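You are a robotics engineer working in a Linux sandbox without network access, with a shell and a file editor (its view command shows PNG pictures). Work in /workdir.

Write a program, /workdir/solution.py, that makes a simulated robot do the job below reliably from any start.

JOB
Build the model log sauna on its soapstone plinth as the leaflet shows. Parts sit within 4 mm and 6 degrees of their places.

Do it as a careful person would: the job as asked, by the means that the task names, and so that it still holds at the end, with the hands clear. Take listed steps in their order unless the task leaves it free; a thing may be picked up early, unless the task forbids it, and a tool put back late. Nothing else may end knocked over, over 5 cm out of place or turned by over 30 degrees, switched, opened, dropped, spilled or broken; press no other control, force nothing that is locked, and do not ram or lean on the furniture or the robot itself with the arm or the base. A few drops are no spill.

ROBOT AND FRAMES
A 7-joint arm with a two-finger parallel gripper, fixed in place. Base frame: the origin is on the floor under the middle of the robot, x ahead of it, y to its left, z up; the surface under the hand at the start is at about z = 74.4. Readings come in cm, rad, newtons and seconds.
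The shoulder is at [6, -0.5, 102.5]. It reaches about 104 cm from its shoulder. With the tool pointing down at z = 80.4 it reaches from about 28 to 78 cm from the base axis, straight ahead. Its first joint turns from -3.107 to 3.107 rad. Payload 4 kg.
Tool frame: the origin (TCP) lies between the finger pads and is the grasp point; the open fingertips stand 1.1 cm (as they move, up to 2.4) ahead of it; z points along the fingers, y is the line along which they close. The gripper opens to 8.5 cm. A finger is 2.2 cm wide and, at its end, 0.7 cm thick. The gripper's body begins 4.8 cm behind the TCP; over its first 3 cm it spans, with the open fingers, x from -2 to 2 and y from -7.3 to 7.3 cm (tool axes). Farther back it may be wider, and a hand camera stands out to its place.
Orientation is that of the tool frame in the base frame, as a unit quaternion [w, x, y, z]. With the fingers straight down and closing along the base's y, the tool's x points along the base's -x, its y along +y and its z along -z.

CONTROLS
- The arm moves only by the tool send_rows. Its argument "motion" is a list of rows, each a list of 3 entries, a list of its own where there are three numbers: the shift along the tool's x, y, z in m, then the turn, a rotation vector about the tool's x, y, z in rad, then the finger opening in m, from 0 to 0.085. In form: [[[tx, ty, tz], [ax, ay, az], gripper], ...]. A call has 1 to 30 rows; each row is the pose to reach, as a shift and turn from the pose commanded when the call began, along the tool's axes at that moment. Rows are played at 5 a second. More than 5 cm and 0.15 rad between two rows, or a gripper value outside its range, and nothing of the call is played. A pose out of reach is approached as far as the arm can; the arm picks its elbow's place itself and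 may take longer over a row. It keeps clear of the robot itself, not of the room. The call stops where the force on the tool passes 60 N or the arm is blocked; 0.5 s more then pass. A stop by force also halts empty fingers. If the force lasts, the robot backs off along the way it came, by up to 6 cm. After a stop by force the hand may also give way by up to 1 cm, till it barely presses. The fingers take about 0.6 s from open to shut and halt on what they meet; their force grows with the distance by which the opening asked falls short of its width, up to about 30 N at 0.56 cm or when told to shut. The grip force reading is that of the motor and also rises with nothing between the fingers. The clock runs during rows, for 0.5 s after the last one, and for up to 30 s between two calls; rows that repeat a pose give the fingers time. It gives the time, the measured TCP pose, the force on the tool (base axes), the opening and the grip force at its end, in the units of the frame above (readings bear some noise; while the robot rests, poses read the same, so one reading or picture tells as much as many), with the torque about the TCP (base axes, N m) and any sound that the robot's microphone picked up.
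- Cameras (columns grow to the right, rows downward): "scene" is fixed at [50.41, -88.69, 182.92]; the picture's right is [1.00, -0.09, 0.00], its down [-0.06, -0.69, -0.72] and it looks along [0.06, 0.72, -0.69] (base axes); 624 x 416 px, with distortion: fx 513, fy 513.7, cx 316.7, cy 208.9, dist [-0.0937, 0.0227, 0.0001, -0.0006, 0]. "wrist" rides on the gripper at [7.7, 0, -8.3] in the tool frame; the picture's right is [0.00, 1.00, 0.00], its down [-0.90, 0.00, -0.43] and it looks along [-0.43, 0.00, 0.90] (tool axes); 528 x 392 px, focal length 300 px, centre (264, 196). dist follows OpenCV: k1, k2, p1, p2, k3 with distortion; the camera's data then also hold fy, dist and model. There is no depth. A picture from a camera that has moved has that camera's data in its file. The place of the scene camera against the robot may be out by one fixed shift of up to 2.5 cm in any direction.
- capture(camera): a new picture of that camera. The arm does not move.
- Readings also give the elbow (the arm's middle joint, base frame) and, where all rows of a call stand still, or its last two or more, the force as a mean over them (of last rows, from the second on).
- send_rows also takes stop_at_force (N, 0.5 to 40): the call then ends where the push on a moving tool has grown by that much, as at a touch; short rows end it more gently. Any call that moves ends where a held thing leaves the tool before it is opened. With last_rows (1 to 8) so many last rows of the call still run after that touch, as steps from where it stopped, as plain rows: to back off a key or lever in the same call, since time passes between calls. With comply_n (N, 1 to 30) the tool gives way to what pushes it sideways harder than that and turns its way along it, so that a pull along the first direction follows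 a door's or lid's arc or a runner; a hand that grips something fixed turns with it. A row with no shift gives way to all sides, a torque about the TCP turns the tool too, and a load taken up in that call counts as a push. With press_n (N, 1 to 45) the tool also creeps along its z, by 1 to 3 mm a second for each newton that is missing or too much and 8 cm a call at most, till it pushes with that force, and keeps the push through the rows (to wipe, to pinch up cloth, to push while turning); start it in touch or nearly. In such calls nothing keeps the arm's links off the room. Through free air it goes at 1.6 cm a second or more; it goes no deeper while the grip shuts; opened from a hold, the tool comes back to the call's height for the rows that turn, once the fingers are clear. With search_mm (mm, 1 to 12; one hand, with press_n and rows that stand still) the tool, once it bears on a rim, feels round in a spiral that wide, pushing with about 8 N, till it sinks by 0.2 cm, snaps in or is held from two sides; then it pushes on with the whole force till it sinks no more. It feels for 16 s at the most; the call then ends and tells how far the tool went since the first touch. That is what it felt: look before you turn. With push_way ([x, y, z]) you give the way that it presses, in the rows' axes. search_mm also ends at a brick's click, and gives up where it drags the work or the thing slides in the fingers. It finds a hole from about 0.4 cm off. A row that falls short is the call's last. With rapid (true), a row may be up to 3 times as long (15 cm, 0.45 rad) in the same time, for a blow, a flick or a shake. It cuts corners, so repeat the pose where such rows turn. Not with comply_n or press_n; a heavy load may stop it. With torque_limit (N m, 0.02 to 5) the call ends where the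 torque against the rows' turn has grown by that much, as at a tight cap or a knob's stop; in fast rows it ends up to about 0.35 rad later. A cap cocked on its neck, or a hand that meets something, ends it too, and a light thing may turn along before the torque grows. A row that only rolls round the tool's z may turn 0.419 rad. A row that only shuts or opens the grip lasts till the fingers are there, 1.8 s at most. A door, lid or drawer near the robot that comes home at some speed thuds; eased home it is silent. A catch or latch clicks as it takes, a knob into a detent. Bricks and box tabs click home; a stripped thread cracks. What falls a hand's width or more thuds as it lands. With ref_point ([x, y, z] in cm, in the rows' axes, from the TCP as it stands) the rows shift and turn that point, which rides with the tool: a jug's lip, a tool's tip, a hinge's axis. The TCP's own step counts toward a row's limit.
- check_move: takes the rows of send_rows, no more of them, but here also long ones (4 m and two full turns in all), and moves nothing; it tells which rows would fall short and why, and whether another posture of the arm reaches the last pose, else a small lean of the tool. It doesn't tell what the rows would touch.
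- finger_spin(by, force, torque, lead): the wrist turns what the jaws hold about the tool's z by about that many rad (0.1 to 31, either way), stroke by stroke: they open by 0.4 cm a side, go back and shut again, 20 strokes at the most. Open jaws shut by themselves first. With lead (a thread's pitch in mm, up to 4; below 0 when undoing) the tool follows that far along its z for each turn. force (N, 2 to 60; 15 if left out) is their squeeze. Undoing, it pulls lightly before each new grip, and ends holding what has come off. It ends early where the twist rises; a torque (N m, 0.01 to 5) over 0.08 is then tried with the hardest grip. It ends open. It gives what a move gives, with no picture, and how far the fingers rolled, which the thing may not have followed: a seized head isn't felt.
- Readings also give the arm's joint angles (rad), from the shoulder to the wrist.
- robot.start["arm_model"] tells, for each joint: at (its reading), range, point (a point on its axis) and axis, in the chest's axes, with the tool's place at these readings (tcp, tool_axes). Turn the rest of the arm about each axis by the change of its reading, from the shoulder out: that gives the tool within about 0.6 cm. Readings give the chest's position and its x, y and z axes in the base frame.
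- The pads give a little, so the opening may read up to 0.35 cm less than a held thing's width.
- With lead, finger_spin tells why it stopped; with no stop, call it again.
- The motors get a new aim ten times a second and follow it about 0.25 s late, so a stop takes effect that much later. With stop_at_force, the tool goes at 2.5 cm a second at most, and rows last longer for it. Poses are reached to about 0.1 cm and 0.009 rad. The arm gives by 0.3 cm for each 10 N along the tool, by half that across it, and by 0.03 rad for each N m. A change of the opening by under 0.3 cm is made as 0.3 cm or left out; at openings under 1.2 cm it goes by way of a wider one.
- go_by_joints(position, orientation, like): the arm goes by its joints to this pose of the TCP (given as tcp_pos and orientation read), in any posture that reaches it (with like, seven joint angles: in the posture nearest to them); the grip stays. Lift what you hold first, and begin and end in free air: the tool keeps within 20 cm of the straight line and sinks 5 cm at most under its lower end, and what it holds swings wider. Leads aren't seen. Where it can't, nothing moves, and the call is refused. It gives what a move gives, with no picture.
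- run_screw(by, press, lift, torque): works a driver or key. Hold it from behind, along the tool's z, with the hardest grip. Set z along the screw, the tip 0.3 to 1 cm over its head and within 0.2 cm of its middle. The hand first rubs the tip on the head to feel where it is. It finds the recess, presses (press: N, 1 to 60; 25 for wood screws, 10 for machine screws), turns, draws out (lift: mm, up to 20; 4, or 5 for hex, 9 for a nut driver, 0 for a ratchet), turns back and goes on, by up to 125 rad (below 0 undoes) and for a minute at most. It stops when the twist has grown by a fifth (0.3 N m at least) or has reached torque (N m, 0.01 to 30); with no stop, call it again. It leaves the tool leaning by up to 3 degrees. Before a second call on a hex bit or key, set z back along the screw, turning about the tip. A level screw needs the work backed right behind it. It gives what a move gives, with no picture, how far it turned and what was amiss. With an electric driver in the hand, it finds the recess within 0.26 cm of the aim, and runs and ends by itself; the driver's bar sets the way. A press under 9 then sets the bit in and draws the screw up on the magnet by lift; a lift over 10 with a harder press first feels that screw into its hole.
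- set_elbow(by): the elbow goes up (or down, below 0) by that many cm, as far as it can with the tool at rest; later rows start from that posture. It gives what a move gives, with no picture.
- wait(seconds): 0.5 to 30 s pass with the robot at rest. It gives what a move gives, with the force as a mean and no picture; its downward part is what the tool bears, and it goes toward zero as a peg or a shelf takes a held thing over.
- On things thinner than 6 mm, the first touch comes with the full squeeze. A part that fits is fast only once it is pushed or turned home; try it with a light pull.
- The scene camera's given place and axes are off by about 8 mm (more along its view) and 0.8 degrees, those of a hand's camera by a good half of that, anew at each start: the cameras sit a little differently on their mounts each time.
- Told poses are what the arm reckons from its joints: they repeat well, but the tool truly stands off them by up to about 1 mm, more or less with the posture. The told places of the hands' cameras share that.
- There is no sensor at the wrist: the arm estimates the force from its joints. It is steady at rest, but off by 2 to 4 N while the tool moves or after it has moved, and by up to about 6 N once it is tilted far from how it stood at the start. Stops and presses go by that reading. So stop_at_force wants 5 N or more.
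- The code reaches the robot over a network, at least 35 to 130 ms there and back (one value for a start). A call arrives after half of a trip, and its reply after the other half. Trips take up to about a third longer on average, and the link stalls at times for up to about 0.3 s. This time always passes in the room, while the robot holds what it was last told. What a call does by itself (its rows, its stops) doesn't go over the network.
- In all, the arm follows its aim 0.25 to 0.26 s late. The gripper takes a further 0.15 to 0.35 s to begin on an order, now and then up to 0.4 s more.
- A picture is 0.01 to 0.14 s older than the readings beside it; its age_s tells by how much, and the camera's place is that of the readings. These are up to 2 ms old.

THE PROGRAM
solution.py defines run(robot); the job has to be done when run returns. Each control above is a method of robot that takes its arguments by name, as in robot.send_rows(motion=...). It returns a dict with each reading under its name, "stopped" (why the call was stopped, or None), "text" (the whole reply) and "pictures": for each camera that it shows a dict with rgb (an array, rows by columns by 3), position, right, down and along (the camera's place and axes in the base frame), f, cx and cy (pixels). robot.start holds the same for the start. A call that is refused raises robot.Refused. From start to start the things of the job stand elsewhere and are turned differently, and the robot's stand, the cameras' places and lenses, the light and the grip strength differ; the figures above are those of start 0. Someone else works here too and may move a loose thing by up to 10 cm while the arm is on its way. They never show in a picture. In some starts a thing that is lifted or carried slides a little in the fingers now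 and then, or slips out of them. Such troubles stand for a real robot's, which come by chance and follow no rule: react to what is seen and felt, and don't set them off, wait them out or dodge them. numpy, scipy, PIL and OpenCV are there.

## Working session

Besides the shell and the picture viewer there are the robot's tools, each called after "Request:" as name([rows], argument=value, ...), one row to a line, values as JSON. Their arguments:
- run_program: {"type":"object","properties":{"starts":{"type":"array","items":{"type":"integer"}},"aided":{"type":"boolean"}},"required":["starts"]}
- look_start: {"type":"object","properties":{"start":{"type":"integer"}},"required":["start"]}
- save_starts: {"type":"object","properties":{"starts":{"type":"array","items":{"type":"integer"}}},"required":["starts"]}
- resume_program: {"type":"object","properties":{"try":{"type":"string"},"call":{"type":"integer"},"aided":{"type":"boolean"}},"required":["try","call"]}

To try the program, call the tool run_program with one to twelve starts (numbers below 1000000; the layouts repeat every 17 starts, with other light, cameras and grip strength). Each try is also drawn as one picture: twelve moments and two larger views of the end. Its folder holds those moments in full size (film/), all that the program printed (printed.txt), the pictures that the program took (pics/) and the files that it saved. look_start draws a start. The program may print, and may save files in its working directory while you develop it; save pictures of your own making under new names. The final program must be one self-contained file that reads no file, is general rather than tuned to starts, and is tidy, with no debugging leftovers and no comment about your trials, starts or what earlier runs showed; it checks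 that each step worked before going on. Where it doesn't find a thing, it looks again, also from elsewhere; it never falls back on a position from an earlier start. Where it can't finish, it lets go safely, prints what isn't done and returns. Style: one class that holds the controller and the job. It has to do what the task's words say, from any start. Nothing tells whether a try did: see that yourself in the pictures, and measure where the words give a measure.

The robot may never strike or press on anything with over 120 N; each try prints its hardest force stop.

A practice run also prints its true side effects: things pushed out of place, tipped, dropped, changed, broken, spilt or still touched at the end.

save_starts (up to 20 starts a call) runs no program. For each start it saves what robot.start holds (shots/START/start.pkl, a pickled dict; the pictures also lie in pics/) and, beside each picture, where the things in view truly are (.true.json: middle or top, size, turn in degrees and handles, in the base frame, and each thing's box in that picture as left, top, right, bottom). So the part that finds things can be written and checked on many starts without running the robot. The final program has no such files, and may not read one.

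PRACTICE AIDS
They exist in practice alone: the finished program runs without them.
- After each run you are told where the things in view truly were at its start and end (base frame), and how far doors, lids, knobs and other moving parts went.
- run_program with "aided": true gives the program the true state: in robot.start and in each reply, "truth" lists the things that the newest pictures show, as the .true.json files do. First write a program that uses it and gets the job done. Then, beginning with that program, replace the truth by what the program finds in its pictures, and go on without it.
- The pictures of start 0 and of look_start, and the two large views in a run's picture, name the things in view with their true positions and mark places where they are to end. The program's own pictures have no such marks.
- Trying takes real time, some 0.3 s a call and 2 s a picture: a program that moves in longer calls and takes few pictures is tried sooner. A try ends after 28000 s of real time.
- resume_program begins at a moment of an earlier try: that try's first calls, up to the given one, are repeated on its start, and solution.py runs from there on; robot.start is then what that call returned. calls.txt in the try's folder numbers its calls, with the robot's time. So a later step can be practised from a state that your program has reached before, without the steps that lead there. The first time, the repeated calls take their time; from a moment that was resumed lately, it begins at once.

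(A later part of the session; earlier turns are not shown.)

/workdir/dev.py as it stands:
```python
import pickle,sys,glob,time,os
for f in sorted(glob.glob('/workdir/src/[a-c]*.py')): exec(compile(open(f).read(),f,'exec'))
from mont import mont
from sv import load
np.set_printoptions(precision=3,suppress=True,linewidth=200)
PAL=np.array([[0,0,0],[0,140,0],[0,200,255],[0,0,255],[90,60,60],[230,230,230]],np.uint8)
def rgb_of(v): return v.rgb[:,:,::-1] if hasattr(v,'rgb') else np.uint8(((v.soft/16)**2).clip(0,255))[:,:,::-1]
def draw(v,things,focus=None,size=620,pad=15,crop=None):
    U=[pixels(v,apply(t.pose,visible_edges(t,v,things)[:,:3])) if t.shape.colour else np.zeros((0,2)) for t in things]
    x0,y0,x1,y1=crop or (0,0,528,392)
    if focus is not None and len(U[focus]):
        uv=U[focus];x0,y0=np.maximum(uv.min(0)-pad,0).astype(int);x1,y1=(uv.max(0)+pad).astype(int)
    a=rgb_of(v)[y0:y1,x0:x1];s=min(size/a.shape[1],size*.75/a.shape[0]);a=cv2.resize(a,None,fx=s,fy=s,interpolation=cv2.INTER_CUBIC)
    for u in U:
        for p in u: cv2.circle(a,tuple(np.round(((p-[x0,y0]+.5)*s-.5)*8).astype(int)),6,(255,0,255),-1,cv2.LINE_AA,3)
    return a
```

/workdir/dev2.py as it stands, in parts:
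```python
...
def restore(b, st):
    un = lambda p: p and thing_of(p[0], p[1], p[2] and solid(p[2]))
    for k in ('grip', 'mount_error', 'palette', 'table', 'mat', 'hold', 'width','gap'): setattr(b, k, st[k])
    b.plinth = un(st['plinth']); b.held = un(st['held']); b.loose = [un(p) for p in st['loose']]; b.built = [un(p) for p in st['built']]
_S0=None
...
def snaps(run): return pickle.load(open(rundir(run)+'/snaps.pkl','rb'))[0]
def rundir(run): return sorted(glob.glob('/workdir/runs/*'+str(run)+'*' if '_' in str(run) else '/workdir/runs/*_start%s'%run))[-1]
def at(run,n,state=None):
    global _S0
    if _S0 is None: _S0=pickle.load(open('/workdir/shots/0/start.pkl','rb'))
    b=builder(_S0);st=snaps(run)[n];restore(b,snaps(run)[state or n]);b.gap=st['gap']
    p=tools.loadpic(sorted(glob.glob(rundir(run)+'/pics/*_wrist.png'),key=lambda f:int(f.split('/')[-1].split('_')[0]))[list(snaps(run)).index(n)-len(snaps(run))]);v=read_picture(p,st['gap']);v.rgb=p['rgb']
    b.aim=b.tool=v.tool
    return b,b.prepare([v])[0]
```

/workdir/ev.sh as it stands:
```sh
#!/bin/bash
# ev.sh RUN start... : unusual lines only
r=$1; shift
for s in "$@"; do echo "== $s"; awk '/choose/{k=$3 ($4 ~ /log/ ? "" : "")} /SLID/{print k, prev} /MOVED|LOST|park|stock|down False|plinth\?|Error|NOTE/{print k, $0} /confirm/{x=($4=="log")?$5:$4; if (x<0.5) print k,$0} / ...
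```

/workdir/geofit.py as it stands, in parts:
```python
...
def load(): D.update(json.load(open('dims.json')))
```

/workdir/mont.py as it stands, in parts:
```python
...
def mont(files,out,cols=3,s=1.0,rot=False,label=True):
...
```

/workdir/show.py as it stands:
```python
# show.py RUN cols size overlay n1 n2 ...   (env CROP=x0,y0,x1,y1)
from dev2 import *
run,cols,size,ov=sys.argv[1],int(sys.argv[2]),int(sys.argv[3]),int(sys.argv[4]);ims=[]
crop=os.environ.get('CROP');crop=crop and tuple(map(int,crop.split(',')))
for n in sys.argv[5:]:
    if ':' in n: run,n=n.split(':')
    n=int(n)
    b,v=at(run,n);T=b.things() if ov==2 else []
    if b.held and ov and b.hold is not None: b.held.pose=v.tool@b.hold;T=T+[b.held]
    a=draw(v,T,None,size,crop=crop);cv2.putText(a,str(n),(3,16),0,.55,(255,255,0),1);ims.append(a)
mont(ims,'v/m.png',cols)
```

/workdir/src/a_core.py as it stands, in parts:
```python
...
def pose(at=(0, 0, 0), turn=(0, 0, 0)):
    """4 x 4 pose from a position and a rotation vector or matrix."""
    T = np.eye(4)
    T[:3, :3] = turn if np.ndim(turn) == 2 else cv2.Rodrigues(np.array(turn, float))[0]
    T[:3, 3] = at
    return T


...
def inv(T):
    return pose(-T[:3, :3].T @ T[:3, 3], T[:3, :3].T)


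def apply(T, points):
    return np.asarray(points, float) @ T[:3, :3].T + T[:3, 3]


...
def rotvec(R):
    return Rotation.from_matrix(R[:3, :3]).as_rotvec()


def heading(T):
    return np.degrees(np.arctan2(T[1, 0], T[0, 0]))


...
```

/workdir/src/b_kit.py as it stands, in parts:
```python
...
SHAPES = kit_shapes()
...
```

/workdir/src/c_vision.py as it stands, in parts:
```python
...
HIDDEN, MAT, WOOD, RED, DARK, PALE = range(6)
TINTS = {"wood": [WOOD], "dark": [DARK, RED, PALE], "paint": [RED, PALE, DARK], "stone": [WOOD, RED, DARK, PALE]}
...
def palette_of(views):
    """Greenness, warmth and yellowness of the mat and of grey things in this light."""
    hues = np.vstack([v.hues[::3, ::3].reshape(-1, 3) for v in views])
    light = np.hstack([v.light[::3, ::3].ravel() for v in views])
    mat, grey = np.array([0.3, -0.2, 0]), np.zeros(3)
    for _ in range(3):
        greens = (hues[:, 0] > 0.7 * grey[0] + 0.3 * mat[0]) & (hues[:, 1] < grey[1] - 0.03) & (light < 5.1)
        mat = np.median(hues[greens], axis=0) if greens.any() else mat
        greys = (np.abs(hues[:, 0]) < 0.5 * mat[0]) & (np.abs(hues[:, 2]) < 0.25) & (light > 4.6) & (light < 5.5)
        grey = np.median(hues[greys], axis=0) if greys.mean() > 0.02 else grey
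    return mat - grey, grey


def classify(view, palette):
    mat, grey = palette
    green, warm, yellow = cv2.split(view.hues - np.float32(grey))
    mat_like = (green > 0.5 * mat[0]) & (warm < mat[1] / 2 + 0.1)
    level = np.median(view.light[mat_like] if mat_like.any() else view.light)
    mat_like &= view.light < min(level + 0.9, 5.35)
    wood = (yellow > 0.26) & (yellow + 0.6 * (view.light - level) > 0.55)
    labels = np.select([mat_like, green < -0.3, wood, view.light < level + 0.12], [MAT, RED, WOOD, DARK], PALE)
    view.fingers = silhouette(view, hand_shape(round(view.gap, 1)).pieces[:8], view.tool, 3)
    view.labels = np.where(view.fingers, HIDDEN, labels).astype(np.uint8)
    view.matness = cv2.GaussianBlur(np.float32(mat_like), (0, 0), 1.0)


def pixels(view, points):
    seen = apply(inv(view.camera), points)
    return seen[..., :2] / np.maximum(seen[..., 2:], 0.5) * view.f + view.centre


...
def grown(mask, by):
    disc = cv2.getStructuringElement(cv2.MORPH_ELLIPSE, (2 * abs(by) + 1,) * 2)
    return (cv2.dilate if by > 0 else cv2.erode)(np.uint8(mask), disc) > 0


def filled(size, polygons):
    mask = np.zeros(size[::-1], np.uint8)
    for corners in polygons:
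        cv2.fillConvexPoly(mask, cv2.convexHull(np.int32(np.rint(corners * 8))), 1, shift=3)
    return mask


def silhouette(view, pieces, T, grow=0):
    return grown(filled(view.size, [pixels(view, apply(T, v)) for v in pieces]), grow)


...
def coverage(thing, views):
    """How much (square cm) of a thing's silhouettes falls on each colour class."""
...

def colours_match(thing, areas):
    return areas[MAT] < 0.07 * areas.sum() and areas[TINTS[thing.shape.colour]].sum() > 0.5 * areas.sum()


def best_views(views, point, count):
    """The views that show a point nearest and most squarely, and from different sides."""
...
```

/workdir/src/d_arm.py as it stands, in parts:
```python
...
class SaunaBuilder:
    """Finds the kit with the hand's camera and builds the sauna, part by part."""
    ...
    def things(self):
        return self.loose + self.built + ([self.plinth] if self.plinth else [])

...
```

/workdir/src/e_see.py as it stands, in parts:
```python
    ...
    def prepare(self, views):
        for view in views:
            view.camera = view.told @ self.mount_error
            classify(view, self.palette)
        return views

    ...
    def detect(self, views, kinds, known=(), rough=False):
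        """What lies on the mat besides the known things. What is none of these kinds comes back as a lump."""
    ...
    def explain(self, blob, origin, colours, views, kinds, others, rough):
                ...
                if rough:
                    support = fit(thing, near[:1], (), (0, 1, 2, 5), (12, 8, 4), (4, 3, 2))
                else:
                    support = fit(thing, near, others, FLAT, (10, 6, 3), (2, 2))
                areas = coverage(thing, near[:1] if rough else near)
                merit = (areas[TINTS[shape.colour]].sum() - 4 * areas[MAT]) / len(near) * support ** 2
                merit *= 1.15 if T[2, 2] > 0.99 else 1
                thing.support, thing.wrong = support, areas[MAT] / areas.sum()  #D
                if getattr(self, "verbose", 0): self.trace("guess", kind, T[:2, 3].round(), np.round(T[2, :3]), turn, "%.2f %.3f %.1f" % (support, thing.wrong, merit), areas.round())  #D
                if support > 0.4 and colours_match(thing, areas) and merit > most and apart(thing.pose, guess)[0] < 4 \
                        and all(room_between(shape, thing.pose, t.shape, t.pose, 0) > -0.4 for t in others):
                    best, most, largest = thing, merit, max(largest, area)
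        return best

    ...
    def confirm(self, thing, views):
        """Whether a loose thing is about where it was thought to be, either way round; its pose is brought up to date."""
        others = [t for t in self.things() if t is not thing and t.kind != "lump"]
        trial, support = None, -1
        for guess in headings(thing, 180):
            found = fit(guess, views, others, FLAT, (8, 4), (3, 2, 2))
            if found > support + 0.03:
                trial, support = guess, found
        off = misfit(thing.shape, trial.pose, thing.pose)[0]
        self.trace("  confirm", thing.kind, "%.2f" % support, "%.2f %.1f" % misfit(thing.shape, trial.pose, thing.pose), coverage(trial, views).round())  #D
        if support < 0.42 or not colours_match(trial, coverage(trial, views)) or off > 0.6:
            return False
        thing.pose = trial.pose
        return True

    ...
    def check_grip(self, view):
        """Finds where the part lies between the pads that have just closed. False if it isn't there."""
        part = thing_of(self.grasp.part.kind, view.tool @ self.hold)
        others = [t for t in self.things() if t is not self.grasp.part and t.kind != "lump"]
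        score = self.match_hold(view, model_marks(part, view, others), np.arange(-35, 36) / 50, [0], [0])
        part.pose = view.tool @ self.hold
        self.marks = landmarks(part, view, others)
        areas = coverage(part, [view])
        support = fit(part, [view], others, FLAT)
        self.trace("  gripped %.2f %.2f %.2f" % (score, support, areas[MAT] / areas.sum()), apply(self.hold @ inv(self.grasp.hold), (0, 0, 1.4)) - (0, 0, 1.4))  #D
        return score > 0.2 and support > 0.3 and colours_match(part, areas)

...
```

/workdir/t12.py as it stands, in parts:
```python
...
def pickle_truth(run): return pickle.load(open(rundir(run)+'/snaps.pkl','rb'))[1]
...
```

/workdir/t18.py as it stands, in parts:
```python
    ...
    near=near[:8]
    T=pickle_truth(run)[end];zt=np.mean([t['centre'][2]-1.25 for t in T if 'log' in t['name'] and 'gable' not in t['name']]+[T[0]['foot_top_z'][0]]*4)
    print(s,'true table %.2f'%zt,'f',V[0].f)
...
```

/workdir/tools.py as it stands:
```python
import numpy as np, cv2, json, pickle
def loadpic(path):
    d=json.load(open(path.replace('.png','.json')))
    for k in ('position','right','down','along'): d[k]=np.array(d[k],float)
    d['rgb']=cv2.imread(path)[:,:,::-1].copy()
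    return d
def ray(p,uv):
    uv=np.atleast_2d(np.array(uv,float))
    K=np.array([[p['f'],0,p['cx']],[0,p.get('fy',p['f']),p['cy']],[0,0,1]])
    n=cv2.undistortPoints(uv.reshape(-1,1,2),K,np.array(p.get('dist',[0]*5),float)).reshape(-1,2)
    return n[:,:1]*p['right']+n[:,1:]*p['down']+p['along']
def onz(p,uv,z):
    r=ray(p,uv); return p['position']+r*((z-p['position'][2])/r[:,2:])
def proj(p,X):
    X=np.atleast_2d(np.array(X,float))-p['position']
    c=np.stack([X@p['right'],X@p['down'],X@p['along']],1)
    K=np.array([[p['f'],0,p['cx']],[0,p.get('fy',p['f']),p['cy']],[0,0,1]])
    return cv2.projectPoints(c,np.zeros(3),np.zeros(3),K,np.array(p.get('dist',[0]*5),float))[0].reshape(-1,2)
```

```bash
cd /workdir && N=200 W=130 ./ev.sh 013 136 | grep -v 'down\|hold' | head -60; tail -40 runs/013_start136/trace.txt | grep -v '\^\|~' | cut -c1-150 | head -30
```

```text
== 136
 39 stock 19 miss {} extra {} []
stove 48 park [71.18 10.34 74.41] [0. 0. 1.]
stub 138 MOVED
stub 169 stock 14 miss {} extra {'lump': 1} [('lump', ([ 95.28, -24.06, 74.41]), ([0., 0., 1.]))]
stub 175 MOVED
stub 205 stock 14 miss {} extra {'lump': 1} [('lump', ([ 95.38, -23.8 , 74.41]), ([0., 0., 1.]))]
stub 211 MOVED
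stub 242 stock 14 miss {} extra {'lump': 1} [('lump', ([ 95.41, -23.68, 74.41]), ([0., 0., 1.]))]
stub 248 MOVED
stub 279 stock 14 miss {} extra {'lump': 1} [('lump', ([ 95.4 , -23.81, 74.41]), ([0., 0., 1.]))]
stub 285 MOVED
stub 315 stock 14 miss {} extra {'lump': 1} [('lump', ([ 95.37, -23.79, 74.41]), ([0., 0., 1.]))]
stub 341 MOVED
stub 372 stock 14 miss {} extra {'lump': 1} [('lump', ([ 95.27, -23.94, 74.41]), ([0., 0., 1.]))]
stub 378 MOVED
stub 408 stock 14 miss {} extra {'lump': 1} [('lump', ([ 95.4 , -23.93, 74.41]), ([0., 0., 1.]))]
 377   gap 1.79 39.7 [-0.05  0.01 -0.1 ] [ 0.51  1.33  0.72  0.49 -0.61  1.68  0.37]
 378   gripped 0.49 0.80 0.00 [ 0.02 -0.    0.11]
 378 MOVED
 403   play 12.98 9.9 time: 806.0 | tcp_pos: [73.02, 29.61, 108.26] | orientation: [-0.056, 0.943, 0.201, 0.261] | wrist_force: [-0.3, -2.8, 1.7] | mo
 405   play 34.18 26.9 time: 807.3 | tcp_pos: [72.84, 29.78, 108.28] | orientation: [-0.057, 0.942, 0.201, 0.263] | wrist_force: [-1.0, -1.4, 0.9] | m
 407   play 54.80 43.9 time: 808.6 | tcp_pos: [72.8, 29.83, 108.28] | orientation: [-0.057, 0.942, 0.201, 0.263] | wrist_force: [0.7, -0.4, -0.3] | mo
 408 stock 14 miss {} extra {'lump': 1} [('lump', array([ 95.4 , -23.93,  74.41]), array([0., 0., 1.]))]
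 408 choose stub log [59.11 30.33 74.41] cost 1.04 2.74 3.4 [ 1.76 -0.    2.55] [-0.22  0.14 -0.97]
 409   play 25.98 72.1 time: 818.6 | tcp_pos: [72.73, 29.73, 108.31] | orientation: [-0.06, 0.943, 0.196, 0.263] | wrist_force: [0.9, -1.0, 0.3] | mom
 410   confirm stub log 0.74 0.08 0.2 [ 0.  0. 10.  0.  2.  0.]
 411   play 30.52 71.0 time: 819.5 | tcp_pos: [72.57, 29.66, 107.94] | orientation: [-0.063, 0.946, 0.187, 0.256] | wrist_force: [-0.6, -2.9, 2.1] | m
 412 Traceback (most recent call last):
  File "solution.py", line 1377, in run
    else: b.build()
  File "solution.py", line 1338, in build
    if not any(self.add(kind, seat) for _ in range(12)):
  File "solution.py", line 1338, in <genexpr>
    if not any(self.add(kind, seat) for _ in range(12)):
  File "solution.py", line 1311, in add
    if not grasp or not self.take(grasp):
  File "solution.py", line 1189, in take
    if self.move(above, 2.0) and self.play(self.line(above, T, 1.0) + [T], stop_at_force=TOUCH):
  File "solution.py", line 733, in play
    self.note(self.robot.send_rows(motion=rows, **options))
  File "solution.py", line 1355, in call
    s.n += 1; out = getattr(s.r, name)(**k)
```

```bash
cd /workdir && grep ' play ' runs/013_start136/trace.txt | cut -c1-60 | head -20; grep ' 403 ' runs/013_start136/trace.txt; sed -n '398,404p' runs/013_start136/calls.txt | cut -c1-300; grep ' gap ' runs/013_start136/trace.txt | cut -c1-120; grep -c ' play ' runs/013_*/trace.txt; grep -h gripped runs/013_start13[56]/trace.txt | sed -n '7,16p'
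```

```text
 403   play 12.98 9.9 time: 806.0 | tcp_pos: [73.02, 29.61, 
 405   play 34.18 26.9 time: 807.3 | tcp_pos: [72.84, 29.78,
 407   play 54.80 43.9 time: 808.6 | tcp_pos: [72.8, 29.83, 
 409   play 25.98 72.1 time: 818.6 | tcp_pos: [72.73, 29.73,
 411   play 30.52 71.0 time: 819.5 | tcp_pos: [72.57, 29.66,
 403   play 12.98 9.9 time: 806.0 | tcp_pos: [73.02, 29.61, 108.26] | orientation: [-0.056, 0.943, 0.201, 0.261] | wrist_force: [-0.3, -2.8, 1.7] | moment: [0.32, 0.16, 0.16] | finger_gap: 8.51 | grip_force: 0.1 | joint angles: [3.065, -1.019, 1.58, 0.965, 1.368, 1.396, -0.52] | elbow: [41.5, -1.61, 125.11] | out of reach, approached as far as the arm can: row 19 (row 19: joint 1 at its end (1 is at the shoulder); short by 2.1 cm and 0.
398 794.2 s capture
399 797.4 s send_rows
400 797.5 s capture
401 800.9 s send_rows
402 801.0 s capture
403 806.0 s send_rows
404 806.1 s capture
  45   gap 2.8 39.6 [-0.1  -0.33  0.25] [-0.27  1.3   0.2   0.48 -0.15  1.12 -0.16]
  66   gap 2.8 39.4 [-0.03  0.03  0.02] [ 0.26  1.1   0.28  0.92 -0.27  1.15 -0.92]
  85   gap 1.2 40.1 [ 0.06 -0.04 -0.06] [-0.19  1.17  0.17  0.64 -0.16  1.15 -0.04]
 103   gap 1.79 39.7 [-0.   -0.05  0.09] [ 0.28  0.69 -0.37  2.    0.48  0.54  1.54]
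 121   gap 1.79 39.5 [-0.06  0.05  0.1 ] [ 0.62  1.13  0.32  0.89 -0.48  1.23 -1.17]
 137   gap 1.79 39.7 [-0.04  0.03  0.08] [ 0.52  1.09  0.25  1.   -0.46  1.27 -0.79]
 174   gap 1.79 39.9 [ 0.01 -0.05  0.07] [0.37 1.31 0.01 0.45 0.04 1.64 0.2 ]
 210   gap 1.79 40.1 [-0.06 -0.    0.1 ] [ 0.52  1.08  0.24  1.   -0.45  1.26 -0.8 ]
 247   gap 1.79 39.9 [-0.06  0.06  0.13] [ 0.59  1.1   0.41  1.01 -0.59  1.3  -0.72]
 284   gap 1.79 38.9 [-0.01 -0.12  0.1 ] [ 0.41  1.31  0.2   0.45 -0.13  1.64  0.24]
 321   gap 1.79 39.4 [0.2  0.14 0.13] [ 0.89  1.13 -0.27  0.93  0.4   0.88  2.68]
 340   gap 1.79 39.8 [-0.05 -0.03 -0.09] [ 0.66  1.12  0.61  1.02 -0.77  1.36 -0.63]
 377   gap 1.79 39.7 [-0.05  0.01 -0.1 ] [ 0.51  1.33  0.72  0.49 -0.61  1.68  0.37]
runs/013_start103/trace.txt:0
runs/013_start119/trace.txt:8
runs/013_start120/trace.txt:0
runs/013_start122/trace.txt:0
runs/013_start123/trace.txt:1
runs/013_start124/trace.txt:3
runs/013_start125/trace.txt:3
runs/013_start128/trace.txt:9
runs/013_start132/trace.txt:0
runs/013_start134/trace.txt:0
runs/013_start135/trace.txt:2
runs/013_start136/trace.txt:5
 158   gripped 0.57 0.79 0.00 [0.09 0.   0.02]
 175   gripped 0.40 0.72 0.00 [-0.05  0.   -0.  ]
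 191   gripped 0.33 0.66 0.00 [-0.03  0.    0.02]
 207   gripped 0.56 0.72 0.00 [ 0.   -0.    0.08]
 225   gripped 0.30 0.66 0.00 [-0.12 -0.    0.04]
 262   gripped 0.35 0.60 0.00 [-0.15 -0.    0.02]
 298   gripped 0.32 0.65 0.00 [-0.12 -0.    0.02]
 334   gripped 0.36 0.73 0.00 [-0.18  0.    0.02]
 370   gripped 0.34 0.64 0.00 [-0.18 -0.    0.02]
 407   gripped 0.33 0.78 0.00 [-0.22  0.    0.01]
```

```bash
cd /workdir && python3 - <<'E'
from dev2 import *
ims=[]
pal=np.uint8([[0,0,0],[0,150,0],[0,160,255],[0,0,255],[80,80,80],[255,255,255]])
for run,n in (('013_start136',138),('013_start135',225),('013_start124',138)):
    b,v=at(run,n);ims+= [np.array(v.rgb)[60:360,120:420,::-1],pal[v.labels][60:360,120:420]]
b,v=at('013_start136',404);ims+=[cv2.resize(np.array(v.rgb)[...,::-1],(300,300))]
b,v=at('013_start136',402);ims+=[cv2.resize(np.array(v.rgb)[...,::-1],(300,300))]
mont([np.ascontiguousarray(a) for a in ims],'v/m.png',4)
E
ls runs/013_start136 runs/013_start136/film
```

```text
runs/013_start136:
calls.txt
film
film.png
pics
printed.txt
snaps.pkl
solution.py
trace.txt

runs/013_start136/film:
00_0s.png
01_29s.png
02_66s.png
03_115s.png
04_148s.png
05_190s.png
06_257s.png
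07_327s.png
08_418s.png
09_521s.png
10_684s.png
11_820s.png
```

View /workdir/v/m.png

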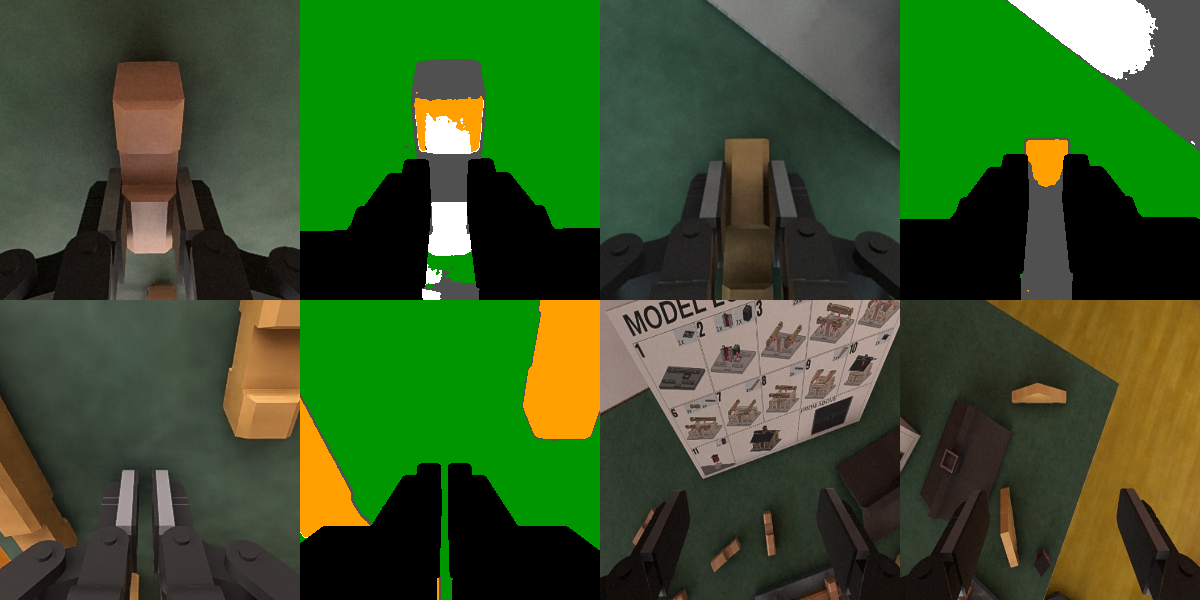

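```bash
cd /workdir && grep -h ' play ' runs/01[23]_*/trace.txt | grep -v 'stopped\|touch' | sed 's/time.*joint angles/q/' | cut -c1-210 | head -12; echo; awk '$1>=312 && $1<=362' runs/013_start128/trace.txt | grep -v ' play \|down\|house' | cut -c1-110; awk '$1>=402 && $1<=445' runs/013_start132/trace.txt | cut -c1-120
```

```text
 414   play 0.89 0.3 q: [1.286, 1.454, 0.571, 0.405, -0.182, 0.522, -0.524] | elbow: [18.3, 40.0, 107.0] | joints allow a turn about the tool's z of: [2.618, -3.84] | chest position: [-0.01, -0.0, 102.47] | che
 416   play 0.64 0.3 q: [1.29, 1.51, 0.592, 0.407, -0.175, 0.478, -0.567] | elbow: [18.31, 40.2, 104.7] | joints allow a turn about the tool's z of: [2.618, -3.84] | chest position: [-0.01, -0.01, 102.47] | che
 454   play 1.02 0.3 q: [1.278, 1.454, 0.538, 0.398, -0.14, 0.524, -0.529] | elbow: [18.67, 39.9, 107.12] | joints allow a turn about the tool's z of: [2.618, -3.84] | chest position: [-0.01, -0.0, 102.47] | ch
 456   play 0.62 0.3 q: [1.279, 1.51, 0.552, 0.396, -0.134, 0.475, -0.562] | elbow: [18.69, 40.1, 104.7] | joints allow a turn about the tool's z of: [2.618, -3.84] | chest position: [-0.02, -0.01, 102.47] | ch
 177   play 0.64 0.4 q: [0.173, 0.744, -0.539, 1.843, 0.899, 0.84, 0.944] | elbow: [33.91, 4.22, 133.71] | joints allow a turn about the tool's z of: [5.76, -2.269] | chest position: [-0.01, 0.0, 102.48] | ches
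 180   play 0.66 0.1 q: [0.22, 0.744, -0.515, 1.847, 0.923, 0.855, 0.897] | elbow: [33.69, 5.49, 133.7] | joints allow a turn about the tool's z of: [5.76, -2.443] | chest position: [-0.01, 0.0, 102.48] | chest
 183   play 0.70 0.3 q: [0.25, 0.742, -0.497, 1.855, 0.941, 0.859, 0.862] | elbow: [33.51, 6.39, 133.69] | joints allow a turn about the tool's z of: [5.76, -2.443] | chest position: [-0.01, 0.0, 102.48] | ches
 186   play 0.67 0.0 q: [0.257, 0.744, -0.49, 1.852, 0.948, 0.866, 0.857] | elbow: [33.51, 6.6, 133.6] | joints allow a turn about the tool's z of: [5.76, -2.443] | chest position: [-0.01, 0.0, 102.48] | chest 
 189   play 0.65 0.2 q: [0.264, 0.744, -0.482, 1.855, 0.956, 0.862, 0.846] | elbow: [33.5, 6.82, 133.58] | joints allow a turn about the tool's z of: [5.76, -2.443] | chest position: [-0.01, 0.0, 102.48] | ches
 192   play 0.72 0.2 q: [0.3, 0.747, -0.468, 1.857, 0.97, 0.874, 0.81] | elbow: [33.31, 7.8, 133.59] | joints allow a turn about the tool's z of: [5.76, -2.443] | chest position: [-0.01, 0.0, 102.48] | chest ax
 196   play 0.65 0.1 q: [0.304, 0.747, -0.457, 1.861, 0.981, 0.876, 0.806] | elbow: [33.28, 7.92, 133.49] | joints allow a turn about the tool's z of: [5.76, -2.443] | chest position: [-0.01, 0.0, 102.48] | che
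 200   play 0.64 0.1 q: [0.349, 0.754, -0.435, 1.861, 1.004, 0.895, 0.759] | elbow: [33.1, 9.2, 133.32] | joints allow a turn about the tool's z of: [5.76, -2.443] | chest position: [-0.01, 0.0, 102.48] | chest

 317 stock 15 miss {} extra {} []
 317 choose long log [25.96 74.77 74.22] cost 0.75 1.54 3.4 [0.36 0.   2.93] [-0.15  0.21 -0.97]
 319   confirm long log 0.50 0.39 0.0 [ 0.  0. 37.  0.  1.  0.]
 322   gap 1.8 26.9 [ 0.03 -0.05 -0.03] [ 1.18  1.35 -0.23  0.4   0.02  1.25 -2.18]
 323   gripped 0.44 0.68 0.00 [-0.12 -0.    0.05]
 326   hold 0.84 [-0. -0.] -0.0
 329   hold 0.85 [-0. -0.] -0.0
 329   seat 0.70 [ 0.   -0.08  0.68] [0. 0. 0.]
 334   hold 0.84 [-0. -0.] -0.0
 334   seat 0.73 [-0.02 -0.05  0.71] [0.   0.04 0.  ]
 338   hold 0.81 [-0. -0.] -0.0
 338   seat 0.70 [-0.06 -0.03  0.68] [0.04 0.08 0.  ]
 341   hold 0.78 [-0. -0.] -0.0
 341   seat 0.66 [ 0.1  -0.08  0.66] [0.12 0.04 0.  ]
 346   hold 0.74 [-0. -0.] -0.0
 346   seat 0.69 [0.06 0.01 0.69] [0.04 0.12 0.  ]
 349   hold 0.74 [ 0. -0.] -0.2
 349   seat 0.70 [-0.09  0.02  0.67] [-0.08  0.12  0.  ]
 352   hold 0.76 [-0. -0.] -0.0
 352   seat 0.69 [ 0.14 -0.01  0.66] [0.16 0.08 0.  ]
 355   hold 0.75 [-0. -0.] -0.0
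 355   seat 0.70 [-0.02  0.08  0.67] [0.   0.16 0.  ]
 360   hold 0.75 [-0. -0.] -0.0
 360   seat 0.10 [-0.25 -0.06  0.08] [-0.24  0.    0.  ]
 402   placed roof 0.57 0.09 0.3
 402 choose chimney [ 61.53 -11.49  74.69] cost 0.00 0.01 4.3 [0.   0.   4.97] [ 0.  0. -1.]
 404   confirm chimney 0.81 0.05 0.6 [ 0.  0.  0.  2. 10.  0.]
 407   gap 2.69 22.6 [ 0.02 -0.   -0.08] [-0.27  0.87 -0.12  1.37  0.11  0.91  1.39]
 408   gripped 0.50 0.64 0.00 [-0.02 -0.    0.07]
 411   hold 0.79 [ 0. -0.] -0.0
 411   house 0.42 0.03
 413   down True [ 0.02  0.06 -0.01] 0.30 [-0.7, 0.6, 1.1]
 414   hold 0.81 [ 0. -0.] -0.0
 414   house 0.35 0.03
 415   park [58.58 12.35 74.69] [0. 0. 1.]
 417   hold 0.81 [ 0. -0.] -0.0
 421   down True [0.02 0.02 0.04] 0.46 [0.1, -0.6, 2.2]
 422   hold 0.82 [ 0. -0.] -0.0
 428   placed chimney 0.64 0.02 2.7
 428 NOTE house moved
```

```bash
cd /workdir && python3 - <<'E'
from t12 import *
np.set_printoptions(precision=2,suppress=True)
run='013_start128'
for n in [n for n in snaps(run) if 318<n<356]:
  P=snaps(run)[n]['plinth'][1];o=[]
  for t in pickle_truth(run)[n]:
    c=apply(inv(P),t['centre'])
    if abs(c[:2]).max()<10 and (c[2]>7 or 'plinth' in t['name']): o.append((t['name'][:2],c,round(t['yaw']-heading(P),1),t['tilt']))
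  print(n,*o)
E
python3 show.py 013_start128 3 420 2 324 329 013_start132:421 2>&1 | tail -1
```

```text
319 ('so', array([-0.02, -0.13,  1.68]), np.float64(0.3), 0) ('sh', array([6.91, 0.12, 8.18]), np.float64(90.3), 0) ('sh', array([-6.76,  0.12,  8.18]), np.float64(89.3), 0)
323 ('so', array([-0.02, -0.13,  1.68]), np.float64(0.3), 0) ('sh', array([6.91, 0.12, 8.18]), np.float64(90.3), 0) ('sh', array([-6.76,  0.12,  8.18]), np.float64(89.3), 0)
326 ('so', array([-0.02, -0.13,  1.68]), np.float64(0.3), 0) ('sh', array([6.91, 0.12, 8.18]), np.float64(90.3), 0) ('sh', array([-6.76,  0.12,  8.18]), np.float64(89.3), 0) ('lo', array([-0.15,  4.54, 12.88]), np.float64(180.3), 1)
329 ('so', array([-0.02, -0.13,  1.68]), np.float64(0.3), 0) ('sh', array([6.91, 0.12, 8.18]), np.float64(90.3), 0) ('sh', array([-6.7 ,  0.19,  8.18]), np.float64(89.3), 0) ('lo', array([-0.15,  4.68, 10.08]), np.float64(180.3), 0)
334 ('so', array([-0.02, -0.13,  1.68]), np.float64(0.3), 0) ('sh', array([6.91, 0.12, 8.18]), np.float64(90.3), 0) ('sh', array([-6.7 ,  0.19,  8.18]), np.float64(89.3), 0) ('lo', array([-0.22,  4.6 , 10.08]), np.float64(180.3), 0)
338 ('so', array([-0.02, -0.13,  1.68]), np.float64(0.3), 0) ('sh', array([6.91, 0.12, 8.18]), np.float64(90.3), 0) ('sh', array([-6.76,  0.12,  8.18]), np.float64(89.3), 0) ('lo', array([-0.15,  4.54, 10.08]), np.float64(180.3), 0)
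341 ('so', array([-0.02, -0.13,  1.68]), np.float64(0.3), 0) ('sh', array([6.97, 0.2 , 8.18]), np.float64(90.3), 0) ('sh', array([-6.76,  0.12,  8.18]), np.float64(89.3), 0) ('lo', array([-0.3 ,  4.67, 10.08]), np.float64(180.3), 0)
346 ('so', array([-0.02, -0.13,  1.68]), np.float64(0.3), 0) ('sh', array([6.91, 0.12, 8.18]), np.float64(90.3), 0) ('sh', array([-6.76,  0.12,  8.18]), np.float64(89.3), 0) ('lo', array([-0.29,  4.53, 10.08]), np.float64(179.3), 0)
349 ('so', array([-0.02, -0.13,  1.68]), np.float64(0.3), 0) ('sh', array([ 6.91, -0.02,  8.18]), np.float64(89.3), 0) ('sh', array([-6.76,  0.12,  8.18]), np.float64(89.3), 0) ('lo', array([-0.15,  4.54, 10.08]), np.float64(179.3), 0)
352 ('so', array([-0.02, -0.13,  1.68]), np.float64(0.3), 0) ('sh', array([6.98, 0.06, 8.18]), np.float64(90.3), 0) ('sh', array([-6.76,  0.12,  8.18]), np.float64(89.3), 0) ('lo', array([-0.36,  4.59, 10.08]), np.float64(180.3), 0)
355 ('so', array([-0.02, -0.13,  1.68]), np.float64(0.3), 0) ('sh', array([6.98, 0.06, 8.18]), np.float64(90.3), 0) ('sh', array([-6.69,  0.05,  8.18]), np.float64(89.3), 0) ('lo', array([-0.21,  4.46, 10.08]), np.float64(180.3), 0)
KeyError: 324
```

```bash
cd /workdir && cat > t24.py <<'E'
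from t12 import *
np.set_printoptions(precision=2,suppress=True)
for run in sorted(glob.glob('runs/%s_*'%sys.argv[1])):
    run=run[5:];S=snaps(run);ns=list(S)
    last=[int(l.split()[0]) for l in open(rundir(run)+'/trace.txt') if 'survey' in l]
    if not last or last[0]==ns[-1]: continue
    st=S[ns[ns.index(last[0])+1]];tr=[t for v in pickle_truth(run).values() for t in v if 'plinth' in t['name']][0]
    lg=[t for v in pickle_truth(run).values() for t in v if 'short' in t['name']][0]
    z=np.mean([tr['centre'][2]-1.32,tr['foot_top_z'][0],tr['foot_top_z'][1]-2.64,lg['centre'][2]-1.26,lg['foot_top_z'][1]-2.52])
    print(run,'dz %.2f'%(st['table']-z),apply(st['plinth'][1],(0,-.25,0))[:2]-tr['centre'][:2],st['mount_error'][:3,3],np.degrees(rotvec(st['mount_error'])),[l.split()[2:4] for l in open(rundir(run)+'/trace.txt') if 'survey' in l][0])
E
python3 t24.py '01[23]'; awk '$1>=268 && $1<=290' runs/013_start128/trace.txt | cut -c1-110
```

```text
012_start103 dz -0.11 [-0.1   0.01] [-0.52  0.1   0.51] [-0.24 -0.28  0.53] ['14', '5']
012_start104 dz -0.15 [-0.02  0.07] [-0.1   0.38 -0.52] [-0.35  0.36 -0.02] ['15', '5']
012_start109 dz -0.04 [-0.04 -0.08] [ 0.57  0.06 -0.69] [ 0.19 -0.32 -0.18] ['14', '5']
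012_start110 dz 0.08 [-0.13  0.04] [-0.21  0.   -0.98] [0.07 0.04 0.47] ['16', '5']
012_start112 dz 0.00 [-0.02 -0.02] [-0.13 -0.14  0.5 ] [-0.4  -0.02 -0.49] ['14', '5']
012_start113 dz 0.01 [-0.06 -0.01] [ 0.38  0.19 -0.1 ] [ 0.14 -0.11 -0.11] ['16', '5']
012_start114 dz -0.06 [-0.08 -0.  ] [-0.29 -0.23  0.37] [-0.27 -0.17  0.19] ['14', '5']
012_start116 dz 0.03 [-0.02  0.01] [-0.06 -0.36 -0.07] [-0.17 -0.34  0.21] ['14', '5']
013_start103 dz -0.03 [-0.12  0.  ] [-0.49  0.15  0.46] [-0.17 -0.32  0.54] ['15', '5']
013_start119 dz -0.18 [-0.13  0.1 ] [-0.47 -0.24 -0.42] [-0.15 -0.08  0.4 ] ['15', '5']
013_start120 dz -0.04 [-0.03  0.04] [ 0.11 -0.01 -0.86] [-0.08  0.32 -0.11] ['13', '5']
013_start122 dz 0.01 [ 0.05 -0.02] [ 0.   -0.13 -0.79] [-0.13  0.03  0.17] ['15', '5']
013_start123 dz -0.04 [-0.05  0.04] [ 0.37 -0.34  0.07] [-0.42 -0.51 -0.32] ['16', '5']
013_start124 dz 0.02 [-0.09  0.04] [ 0.02  0.05 -0.61] [ 0.12 -0.17  0.17] ['15', '5']
013_start125 dz 0.02 [ 0.05 -0.03] [-0.37  0.44 -0.5 ] [-0.1   0.33  0.2 ] ['15', '5']
013_start128 dz -0.33 [-0.07 -0.09] [-0.01  0.1   0.79] [-0.04 -0.2   0.16] ['16', '5']
013_start132 dz -0.16 [-0.08  0.03] [-0.25  0.16  0.06] [-0.19  0.22  0.02] ['15', '5']
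013_start134 dz -0.01 [-0.  0.] [ 0.29 -0.03  1.23] [ 0.53 -0.16 -0.82] ['15', '5']
013_start135 dz 0.02 [ 0.06 -0.02] [-0.05  0.36 -0.03] [-0.43 -0.07  0.36] ['16', '5']
013_start136 dz 0.04 [-0.05  0.02] [-0.12  0.38  0.67] [ 0.3  -0.25  0.58] ['14', '5']
 268   placed short log 0.85 0.02 0.2
 268 choose short log [29.4  40.61 74.22] cost 0.00 0.08 3.4 [-0.    0.    2.83] [ 0.  0. -1.]
 270   confirm short log 0.88 0.05 0.1 [ 0.  0. 29.  0.  0.  0.]
 273   gap 1.8 27.1 [ 0.   -0.01  0.  ] [ 0.92  0.76 -0.2   1.76  0.23  0.65 -2.04]
 274   gripped 0.47 0.76 0.00 [0.02 0.   0.02]
 277   hold 0.62 [-0. -0.] 0.0
 277   house 0.68 0.06
 281   down True [ 0.04 -0.04 -0.01] 0.09 [0.8, 1.8, 1.3]
 282   hold 0.62 [-0. -0.] 0.0
 282   house 0.64 0.05
 282   seat 0.04 [ 0.    0.03 -0.02] [0. 0. 0.]
 286   placed short log 0.78 0.06 0.1
 286 choose long log [25.9  74.78 74.22] cost 0.75 1.54 3.4 [0.36 0.   2.93] [-0.15  0.21 -0.97]
 288   confirm long log 0.58 0.63 0.1 [ 0.  0. 36.  0.  1.  0.]
```

```bash
cd /workdir && cat > t25.py <<'E'
from dev2 import *
np.set_printoptions(precision=2,suppress=True)
out={}
for run in sorted(glob.glob('runs/01[123]_*')):
    run=run[5:];S=snaps(run);ns=list(S)
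    last=[int(l.split()[0]) for l in open(rundir(run)+'/trace.txt') if 'choose' in l]
    if not last or last[0]==ns[-1] or run[4:] in out: continue
    nxt=[n for n in ns if n>last[0]][0];D={}
    for n in ns[:19:2]:
        b,v=at(run,n,nxt);lev=np.median(v.light[v.labels==MAT]) if (v.labels==MAT).any() else 0
        occ=sum(silhouette(v,t.shape.pieces,t.pose,2).astype(int) for t in b.things())
        for t in b.loose:
            if t.kind=='lump': continue
            m=silhouette(v,t.shape.pieces,t.pose,-2)&(occ==1)&~v.fingers
            k='wood' if t.shape.colour=='wood' else t.kind
            D.setdefault(k,[]).append(np.c_[v.hues[m]-b.palette[1],v.light[m]-lev][::3])
    D={k:np.vstack(x) for k,x in D.items()};out[run[4:]]=D
    f=lambda k,c,p:np.percentile(D[k][:,c],p) if k in D and len(D[k]) else None
    print(run[9:],'grey',b.palette[1][1:],'wood Y',f('wood',2,[5,50]),'G',f('wood',0,[5,50]),'L',f('wood',3,[5,50]),'| roof Y',f('roof',2,[50,95]),'L',f('roof',3,[50,95]),'| doorG',f('door',0,[15]))
pickle.dump(out,open('cols.pkl','wb'))
E
python3 t25.py
```

```text
104 grey [-0.01  0.11] wood Y [0.38 0.84] G [-0.08 -0.01] L [-0.26  0.56] | roof Y [0.17 0.32] L [-0.02  0.13] | doorG [-1.]
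106 grey [0.04 0.16] wood Y [0.48 0.69] G [-0.09 -0.04] L [-0.31  0.28] | roof Y [0.18 0.25] L [-0.47 -0.34] | doorG [-0.62]
107 grey [0.01 0.12] wood Y [0.47 0.81] G [0.03 0.1 ] L [-0.23  0.44] | roof Y [0.18 0.24] L [-0.42 -0.26] | doorG [-0.93]
108 grey [0.05 0.13] wood Y [0.62 0.8 ] G [-0.05  0.02] L [-0.26  0.35] | roof Y [0.17 0.21] L [-0.53 -0.4 ] | doorG [-0.65]
109 grey [-0.07  0.02] wood Y [0.37 0.61] G [-0.11 -0.06] L [-0.11  0.54] | roof Y [0.19 0.24] L [-0.25 -0.03] | doorG [-0.89]
110 grey [0.06 0.16] wood Y [0.6  1.11] G [-0.02  0.14] L [0.04 0.65] | roof Y [0.34 0.42] L [-0.42 -0.21] | doorG [-0.81]
111 grey [-0.01  0.03] wood Y [0.46 1.12] G [0.07 0.22] L [-0.14  0.56] | roof Y [0.37 0.49] L [-0.3  0. ] | doorG [-0.98]
112 grey [-0.06 -0.1 ] wood Y [0.5  0.62] G [-0.09 -0.01] L [0.08 0.72] | roof Y [0.12 0.19] L [-0.16  0.01] | doorG [-0.94]
113 grey [0.03 0.12] wood Y [0.53 0.75] G [-0.1  -0.04] L [-0.22  0.43] | roof Y [0.17 0.23] L [-0.44 -0.24] | doorG [-0.86]
114 grey [-0.02  0.02] wood Y [0.58 0.73] G [0.01 0.04] L [-0.29  0.36] | roof Y [0.16 0.29] L [-0.36 -0.26] | doorG [-0.93]
115 grey [0.02 0.02] wood Y [0.6  0.76] G [-0.04  0.03] L [0.06 0.65] | roof Y [0.25 0.32] L [-0.23 -0.12] | doorG [-0.54]
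116 grey [-0.06 -0.  ] wood Y [0.42 0.72] G [-0.08 -0.02] L [-0.04  0.59] | roof Y [0.13 0.2 ] L [-0.28 -0.13] | doorG [-0.52]
103 grey [0.03 0.12] wood Y [0.71 0.83] G [-0.07 -0.03] L [0.04 0.63] | roof Y [0.2  0.27] L [-0.18 -0.02] | doorG [-0.57]
119 grey [0.05 0.16] wood Y [0.67 0.81] G [-0.2  -0.15] L [-0.47  0.29] | roof Y [0.2  0.25] L [-0.54 -0.34] | doorG [-0.73]
120 grey [-0.02 -0.07] wood Y [0.24 0.73] G [-0.13 -0.03] L [-0.01  0.56] | roof Y [0.13 0.3 ] L [-0.33 -0.15] | doorG [-0.61]
122 grey [0.01 0.07] wood Y [0.55 0.68] G [-0.05  0.  ] L [-0.16  0.45] | roof Y [0.18 0.26] L [-0.4  -0.23] | doorG [-0.86]
123 grey [0.03 0.08] wood Y [0.53 0.62] G [-0.02  0.01] L [-0.28  0.31] | roof Y [0.16 0.21] L [-0.47 -0.32] | doorG [-0.84]
124 grey [0.06 0.09] wood Y [0.44 0.78] G [-0.14 -0.05] L [-0.34  0.43] | roof Y [0.19 0.26] L [-0.29 -0.1 ] | doorG [-0.84]
125 grey [-0.    0.03] wood Y [0.44 0.59] G [-0.18 -0.11] L [-0.25  0.46] | roof Y [0.11 0.23] L [-0.37 -0.25] | doorG [-0.91]
128 grey [0.05 0.09] wood Y [0.42 0.67] G [-0.1  -0.03] L [-0.06  0.64] | roof Y [0.14 0.23] L [-0.24 -0.1 ] | doorG [-0.88]
132 grey [-0.02 -0.05] wood Y [0.51 0.71] G [-0.12 -0.06] L [-0.35  0.37] | roof Y [0.17 0.22] L [-0.31 -0.11] | doorG [-0.7]
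134 grey [0.08 0.22] wood Y [0.41 0.82] G [-0.15 -0.06] L [-0.17  0.54] | roof Y [0.18 0.34] L [-0.33  0.05] | doorG [-0.81]
135 grey [-0.02 -0.  ] wood Y [0.5  0.59] G [-0.06 -0.03] L [-0.33  0.3 ] | roof Y [0.19 0.32] L [-0.52 -0.38] | doorG [-0.96]
136 grey [0.12 0.17] wood Y [0.44 0.51] G [-0.18 -0.13] L [-0.2   0.47] | roof Y [0.21 0.29] L [-0.51 -0.19] | doorG [-0.47]
```

```bash
cd /workdir && python3 - <<'E'
import pickle,numpy as np,itertools
np.set_printoptions(precision=2,suppress=True,linewidth=200)
O=pickle.load(open('cols.pkl','rb'));K=['wood','roof','stove','chimney','door','leaflet']
for D in O.values():
    D['Y']=np.median(D['wood'][:,2])
    for k in K:
        if k in D: D[k]=D[k][::1+len(D[k])//4000]
def ev(f):
    R=np.array([[ (f(D[k],D['Y'])&(D[k][:,0]>-.3)).mean() if k in D and len(D[k]) else 0 for k in K] for D in O.values()]);R[:,0]=1-R[:,0];return R.mean(0),R.max(0)
print(*ev(lambda x,Y:(x[:,2]>.26)&(x[:,2]+.6*x[:,3]>.55)))
for a,s,c in itertools.product((.3,.4),(.3,.5,.7),(.55,.62)):
    print(a,s,c,*ev(lambda x,Y:(x[:,2]/Y>a)&(x[:,2]/Y+s*x[:,3]>c)))
E
```

```text
[0.03 0.   0.   0.03 0.   0.01] [0.1  0.   0.   0.14 0.06 0.07]
0.3 0.3 0.55 [0.01 0.   0.   0.06 0.   0.01] [0.05 0.   0.   0.18 0.02 0.02]
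0.3 0.3 0.62 [0.01 0.   0.   0.04 0.   0.  ] [0.06 0.   0.   0.16 0.01 0.01]
0.3 0.5 0.55 [0.01 0.   0.   0.06 0.01 0.01] [0.04 0.   0.   0.18 0.03 0.04]
0.3 0.5 0.62 [0.01 0.   0.   0.05 0.   0.01] [0.04 0.   0.   0.17 0.02 0.02]
0.3 0.7 0.55 [0.01 0.   0.   0.06 0.01 0.02] [0.04 0.   0.   0.17 0.04 0.04]
0.3 0.7 0.62 [0.01 0.   0.   0.05 0.01 0.01] [0.04 0.   0.   0.16 0.03 0.04]
0.4 0.3 0.55 [0.01 0.   0.   0.06 0.   0.01] [0.08 0.   0.   0.17 0.01 0.02]
0.4 0.3 0.62 [0.01 0.   0.   0.04 0.   0.  ] [0.08 0.   0.   0.15 0.01 0.01]
0.4 0.5 0.55 [0.01 0.   0.   0.06 0.   0.01] [0.08 0.   0.   0.16 0.02 0.03]
0.4 0.5 0.62 [0.01 0.   0.   0.04 0.   0.01] [0.08 0.   0.   0.15 0.01 0.02]
0.4 0.7 0.55 [0.01 0.   0.   0.05 0.   0.01] [0.08 0.   0.   0.16 0.02 0.03]
0.4 0.7 0.62 [0.01 0.   0.   0.04 0.   0.01] [0.08 0.   0.   0.15 0.02 0.03]
```

```bash
cd /workdir && cat > sub.py <<'E'
def sub(f,a,b):
    s=open(f).read();assert s.count(a)==1,(f,a,s.count(a));open(f,'w').write(s.replace(a,b))
E
python3 - <<'E'
from sub import sub
sub('src/c_vision.py','''    wood = (yellow > 0.26) & (yellow + 0.6 * (view.light - level) > 0.55)
''','''    wood = yellow > timber * np.maximum(0.3, 0.62 - 0.5 * (view.light - level))
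''')
sub('src/c_vision.py','''    mat, grey = palette
''','''    mat, grey, timber = palette
''')
sub('src/c_vision.py','''    return mat - grey, grey
''','''    yellows = [[0.7]]
    for view in views:
        classify(view, (mat - grey, grey, 0.7))
        cells = np.argwhere(grown(view.labels == MAT, -2))[:, ::-1]
        if len(cells):
            yellows.append(view.hues[(view.labels == WOOD) & (filled(view.size, [cells]) > 0), 2] - grey[2])
    return mat - grey, grey, np.clip(np.median(np.hstack(yellows)), 0.45, 1.1)
''')
sub('src/c_vision.py','''of the mat and of grey things in this light."""''','''of the mat and of grey things in this light, and the wood's yellowness."""''')
sub('src/c_vision.py','''def colours_match(thing, areas):
    return areas[MAT] < 0.07 * areas.sum() and areas[TINTS[thing.shape.colour]].sum() > 0.5 * areas.sum()
''','''def colours_match(thing, areas, least=0.5):
    """Whether hardly any of a thing's silhouette falls on the mat, and at least that share on its own colours."""
    return areas[MAT] < 0.07 * areas.sum() and areas[TINTS[thing.shape.colour]].sum() >= least * areas.sum()
''')
sub('src/e_see.py','not colours_match(trial, coverage(trial, views)) or','not colours_match(trial, coverage(trial, views), 0.25) or')
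sub('src/e_see.py','and colours_match(part, areas)','and colours_match(part, areas, 0)')
sub('dev2.py',"    b.plinth = un(st['plinth'])","    b.palette=(*b.palette,0.72)[:3];b.plinth = un(st['plinth'])")
E
cat > t21.py <<'E'
from dev2 import *
np.set_printoptions(precision=2,suppress=True)
ims=[]
for arg in sys.argv[1:]:
  run,lo,hi,x,y,kind=arg.split(',');lo,hi=int(lo),int(hi)
  ns=list(snaps(run));nxt=[n for n in ns if n>hi][0]
  V=[at(run,n,nxt)[1] for n in ns if lo<=n<=hi];b=at(run,nxt)[0];b.palette=palette_of(V);b.prepare(V);print(b.palette[2])
  c=np.array([float(x),float(y),b.table+1])
  SaunaBuilder.trace=lambda self,*a: print(*a) if np.linalg.norm(a[2]-c[:2])<4 and float(a[5].split()[0])>.25 else None
  b.verbose=1
  F=b.detect(V,[k for k in SHAPES if k!='plinth'],[b.plinth]+b.built)
  F=[t for t in F if np.linalg.norm(t.pose[:2,3]-c[:2])<6];print([t.kind for t in F])
  for v in best_views(V,c,3):
    u=pixels(v,c).astype(int).clip(60,[468,332]);ims.append(draw(v,[t for t in F if t.kind!='lump'],None,240,crop=(u[0]-60,u[1]-60,u[0]+60,u[1]+60)))
mont(ims,'v/m.png',3 if len(ims)<4 else 5)
E
sed -i 's/np.round(T\[2, :3\]), turn, /np.round(T[2, :3]), round(heading(thing.pose)), /' src/e_see.py
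python3 t21.py 013_start119,0,41,81.2,-26,stove 013_start132,0,42,58.6,9.6,gable 013_start136,142,169,94,-23.5,gable
```

```text
0.7885186672210693
guess stove [ 80. -25.] [1. 0. 0.] 161 0.51 0.169 0.7 [ 0.  9.  0.  0. 36.  8.]
guess stove [ 80. -25.] [1. 0. 0.] -107 0.66 0.144 2.3 [ 0.  8.  0.  0. 38.  9.]
guess stove [ 80. -25.] [1. 0. 0.] -19 0.51 0.168 0.8 [ 0.  9.  0.  0. 37.  8.]
guess stove [ 80. -25.] [1. 0. 0.] 73 0.66 0.144 2.1 [ 0.  8.  0.  0. 36.  9.]
guess stove [ 81. -26.] [0. 0. 1.] 163 0.73 0.075 6.6 [ 0.  4.  0.  0. 39. 10.]
guess stove [ 81. -26.] [-0.  0. -1.] -17 0.73 0.076 5.1 [ 0.  4.  0.  0. 35.  9.]
guess chimney [ 83. -24.] [1. 0. 0.] 67 0.36 0.320 -1.4 [ 0. 17.  0.  0. 29.  6.]
guess chimney [ 83. -24.] [1. 0. 0.] -113 0.26 0.369 -1.1 [ 0. 21.  0.  0. 30.  5.]
guess chimney [ 81. -26.] [0. 0. 1.] 165 0.38 0.130 1.0 [ 0.  7.  0.  0. 35. 10.]
guess chimney [ 81. -26.] [-0.  0. -1.] -19 0.45 0.114 1.2 [ 0.  5.  0.  0. 29.  8.]
['lump']
0.7254133224487305
guess gable [57.  9.] [0. 1. 0.] 99 0.26 0.270 -1.4 [  0.  42. 107.   0.   7.   0.]
guess short log [59.  9.] [0. 0. 1.] 100 0.30 0.005 3.3 [ 0.  0. 94.  0.  0.  0.]
guess gable [59.  9.] [0. 0. 1.] 100 0.38 0.000 6.5 [  0.   0. 115.   0.   0.   0.]
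['lump']
0.5056850910186768
guess gable [ 92. -23.] [0. 1. 0.] 73 0.34 0.115 3.2 [  0.  15. 117.   0.   1.   0.]
guess short log [ 92. -23.] [0. 1. 0.] 72 0.38 0.017 5.5 [ 0.  1. 83.  0.  0.  0.]
guess long log [ 92. -24.] [0. 0. 1.] 72 0.26 0.259 -1.4 [ 0. 30. 85.  0.  0.  0.]
guess short log [ 93. -23.] [0. 0. 1.] 72 0.41 0.006 7.5 [ 0.  0. 82.  0.  0.  0.]
guess gable [ 93. -23.] [0. 0. 1.] 72 0.89 0.000 48.3 [  0.   0. 107.   0.   0.   0.]
guess gable [ 93. -22.] [ 1.  0. -1.] -110 0.34 0.175 0.7 [ 0. 17. 79.  0.  0.  0.]
guess stub log [ 92. -26.] [0. 1. 0.] 53 0.29 0.025 1.8 [ 0.  1. 47.  0.  0.  0.]
guess stub log [ 94. -25.] [0. 1. 0.] 84 0.39 0.074 2.1 [ 0.  3. 42.  0.  0.  0.]
guess stub log [ 94. -25.] [0. 1. 0.] -98 0.40 0.041 2.9 [ 0.  2. 45.  0.  0.  0.]
guess stub log [ 95. -24.] [0. 0. 1.] 71 0.35 0.005 3.0 [ 0.  0. 45.  0.  0.  0.]
guess stub log [ 95. -24.] [0. 0. 1.] -110 0.41 0.008 4.3 [ 0.  0. 44.  0.  0.  0.]
['gable', 'lump']
```

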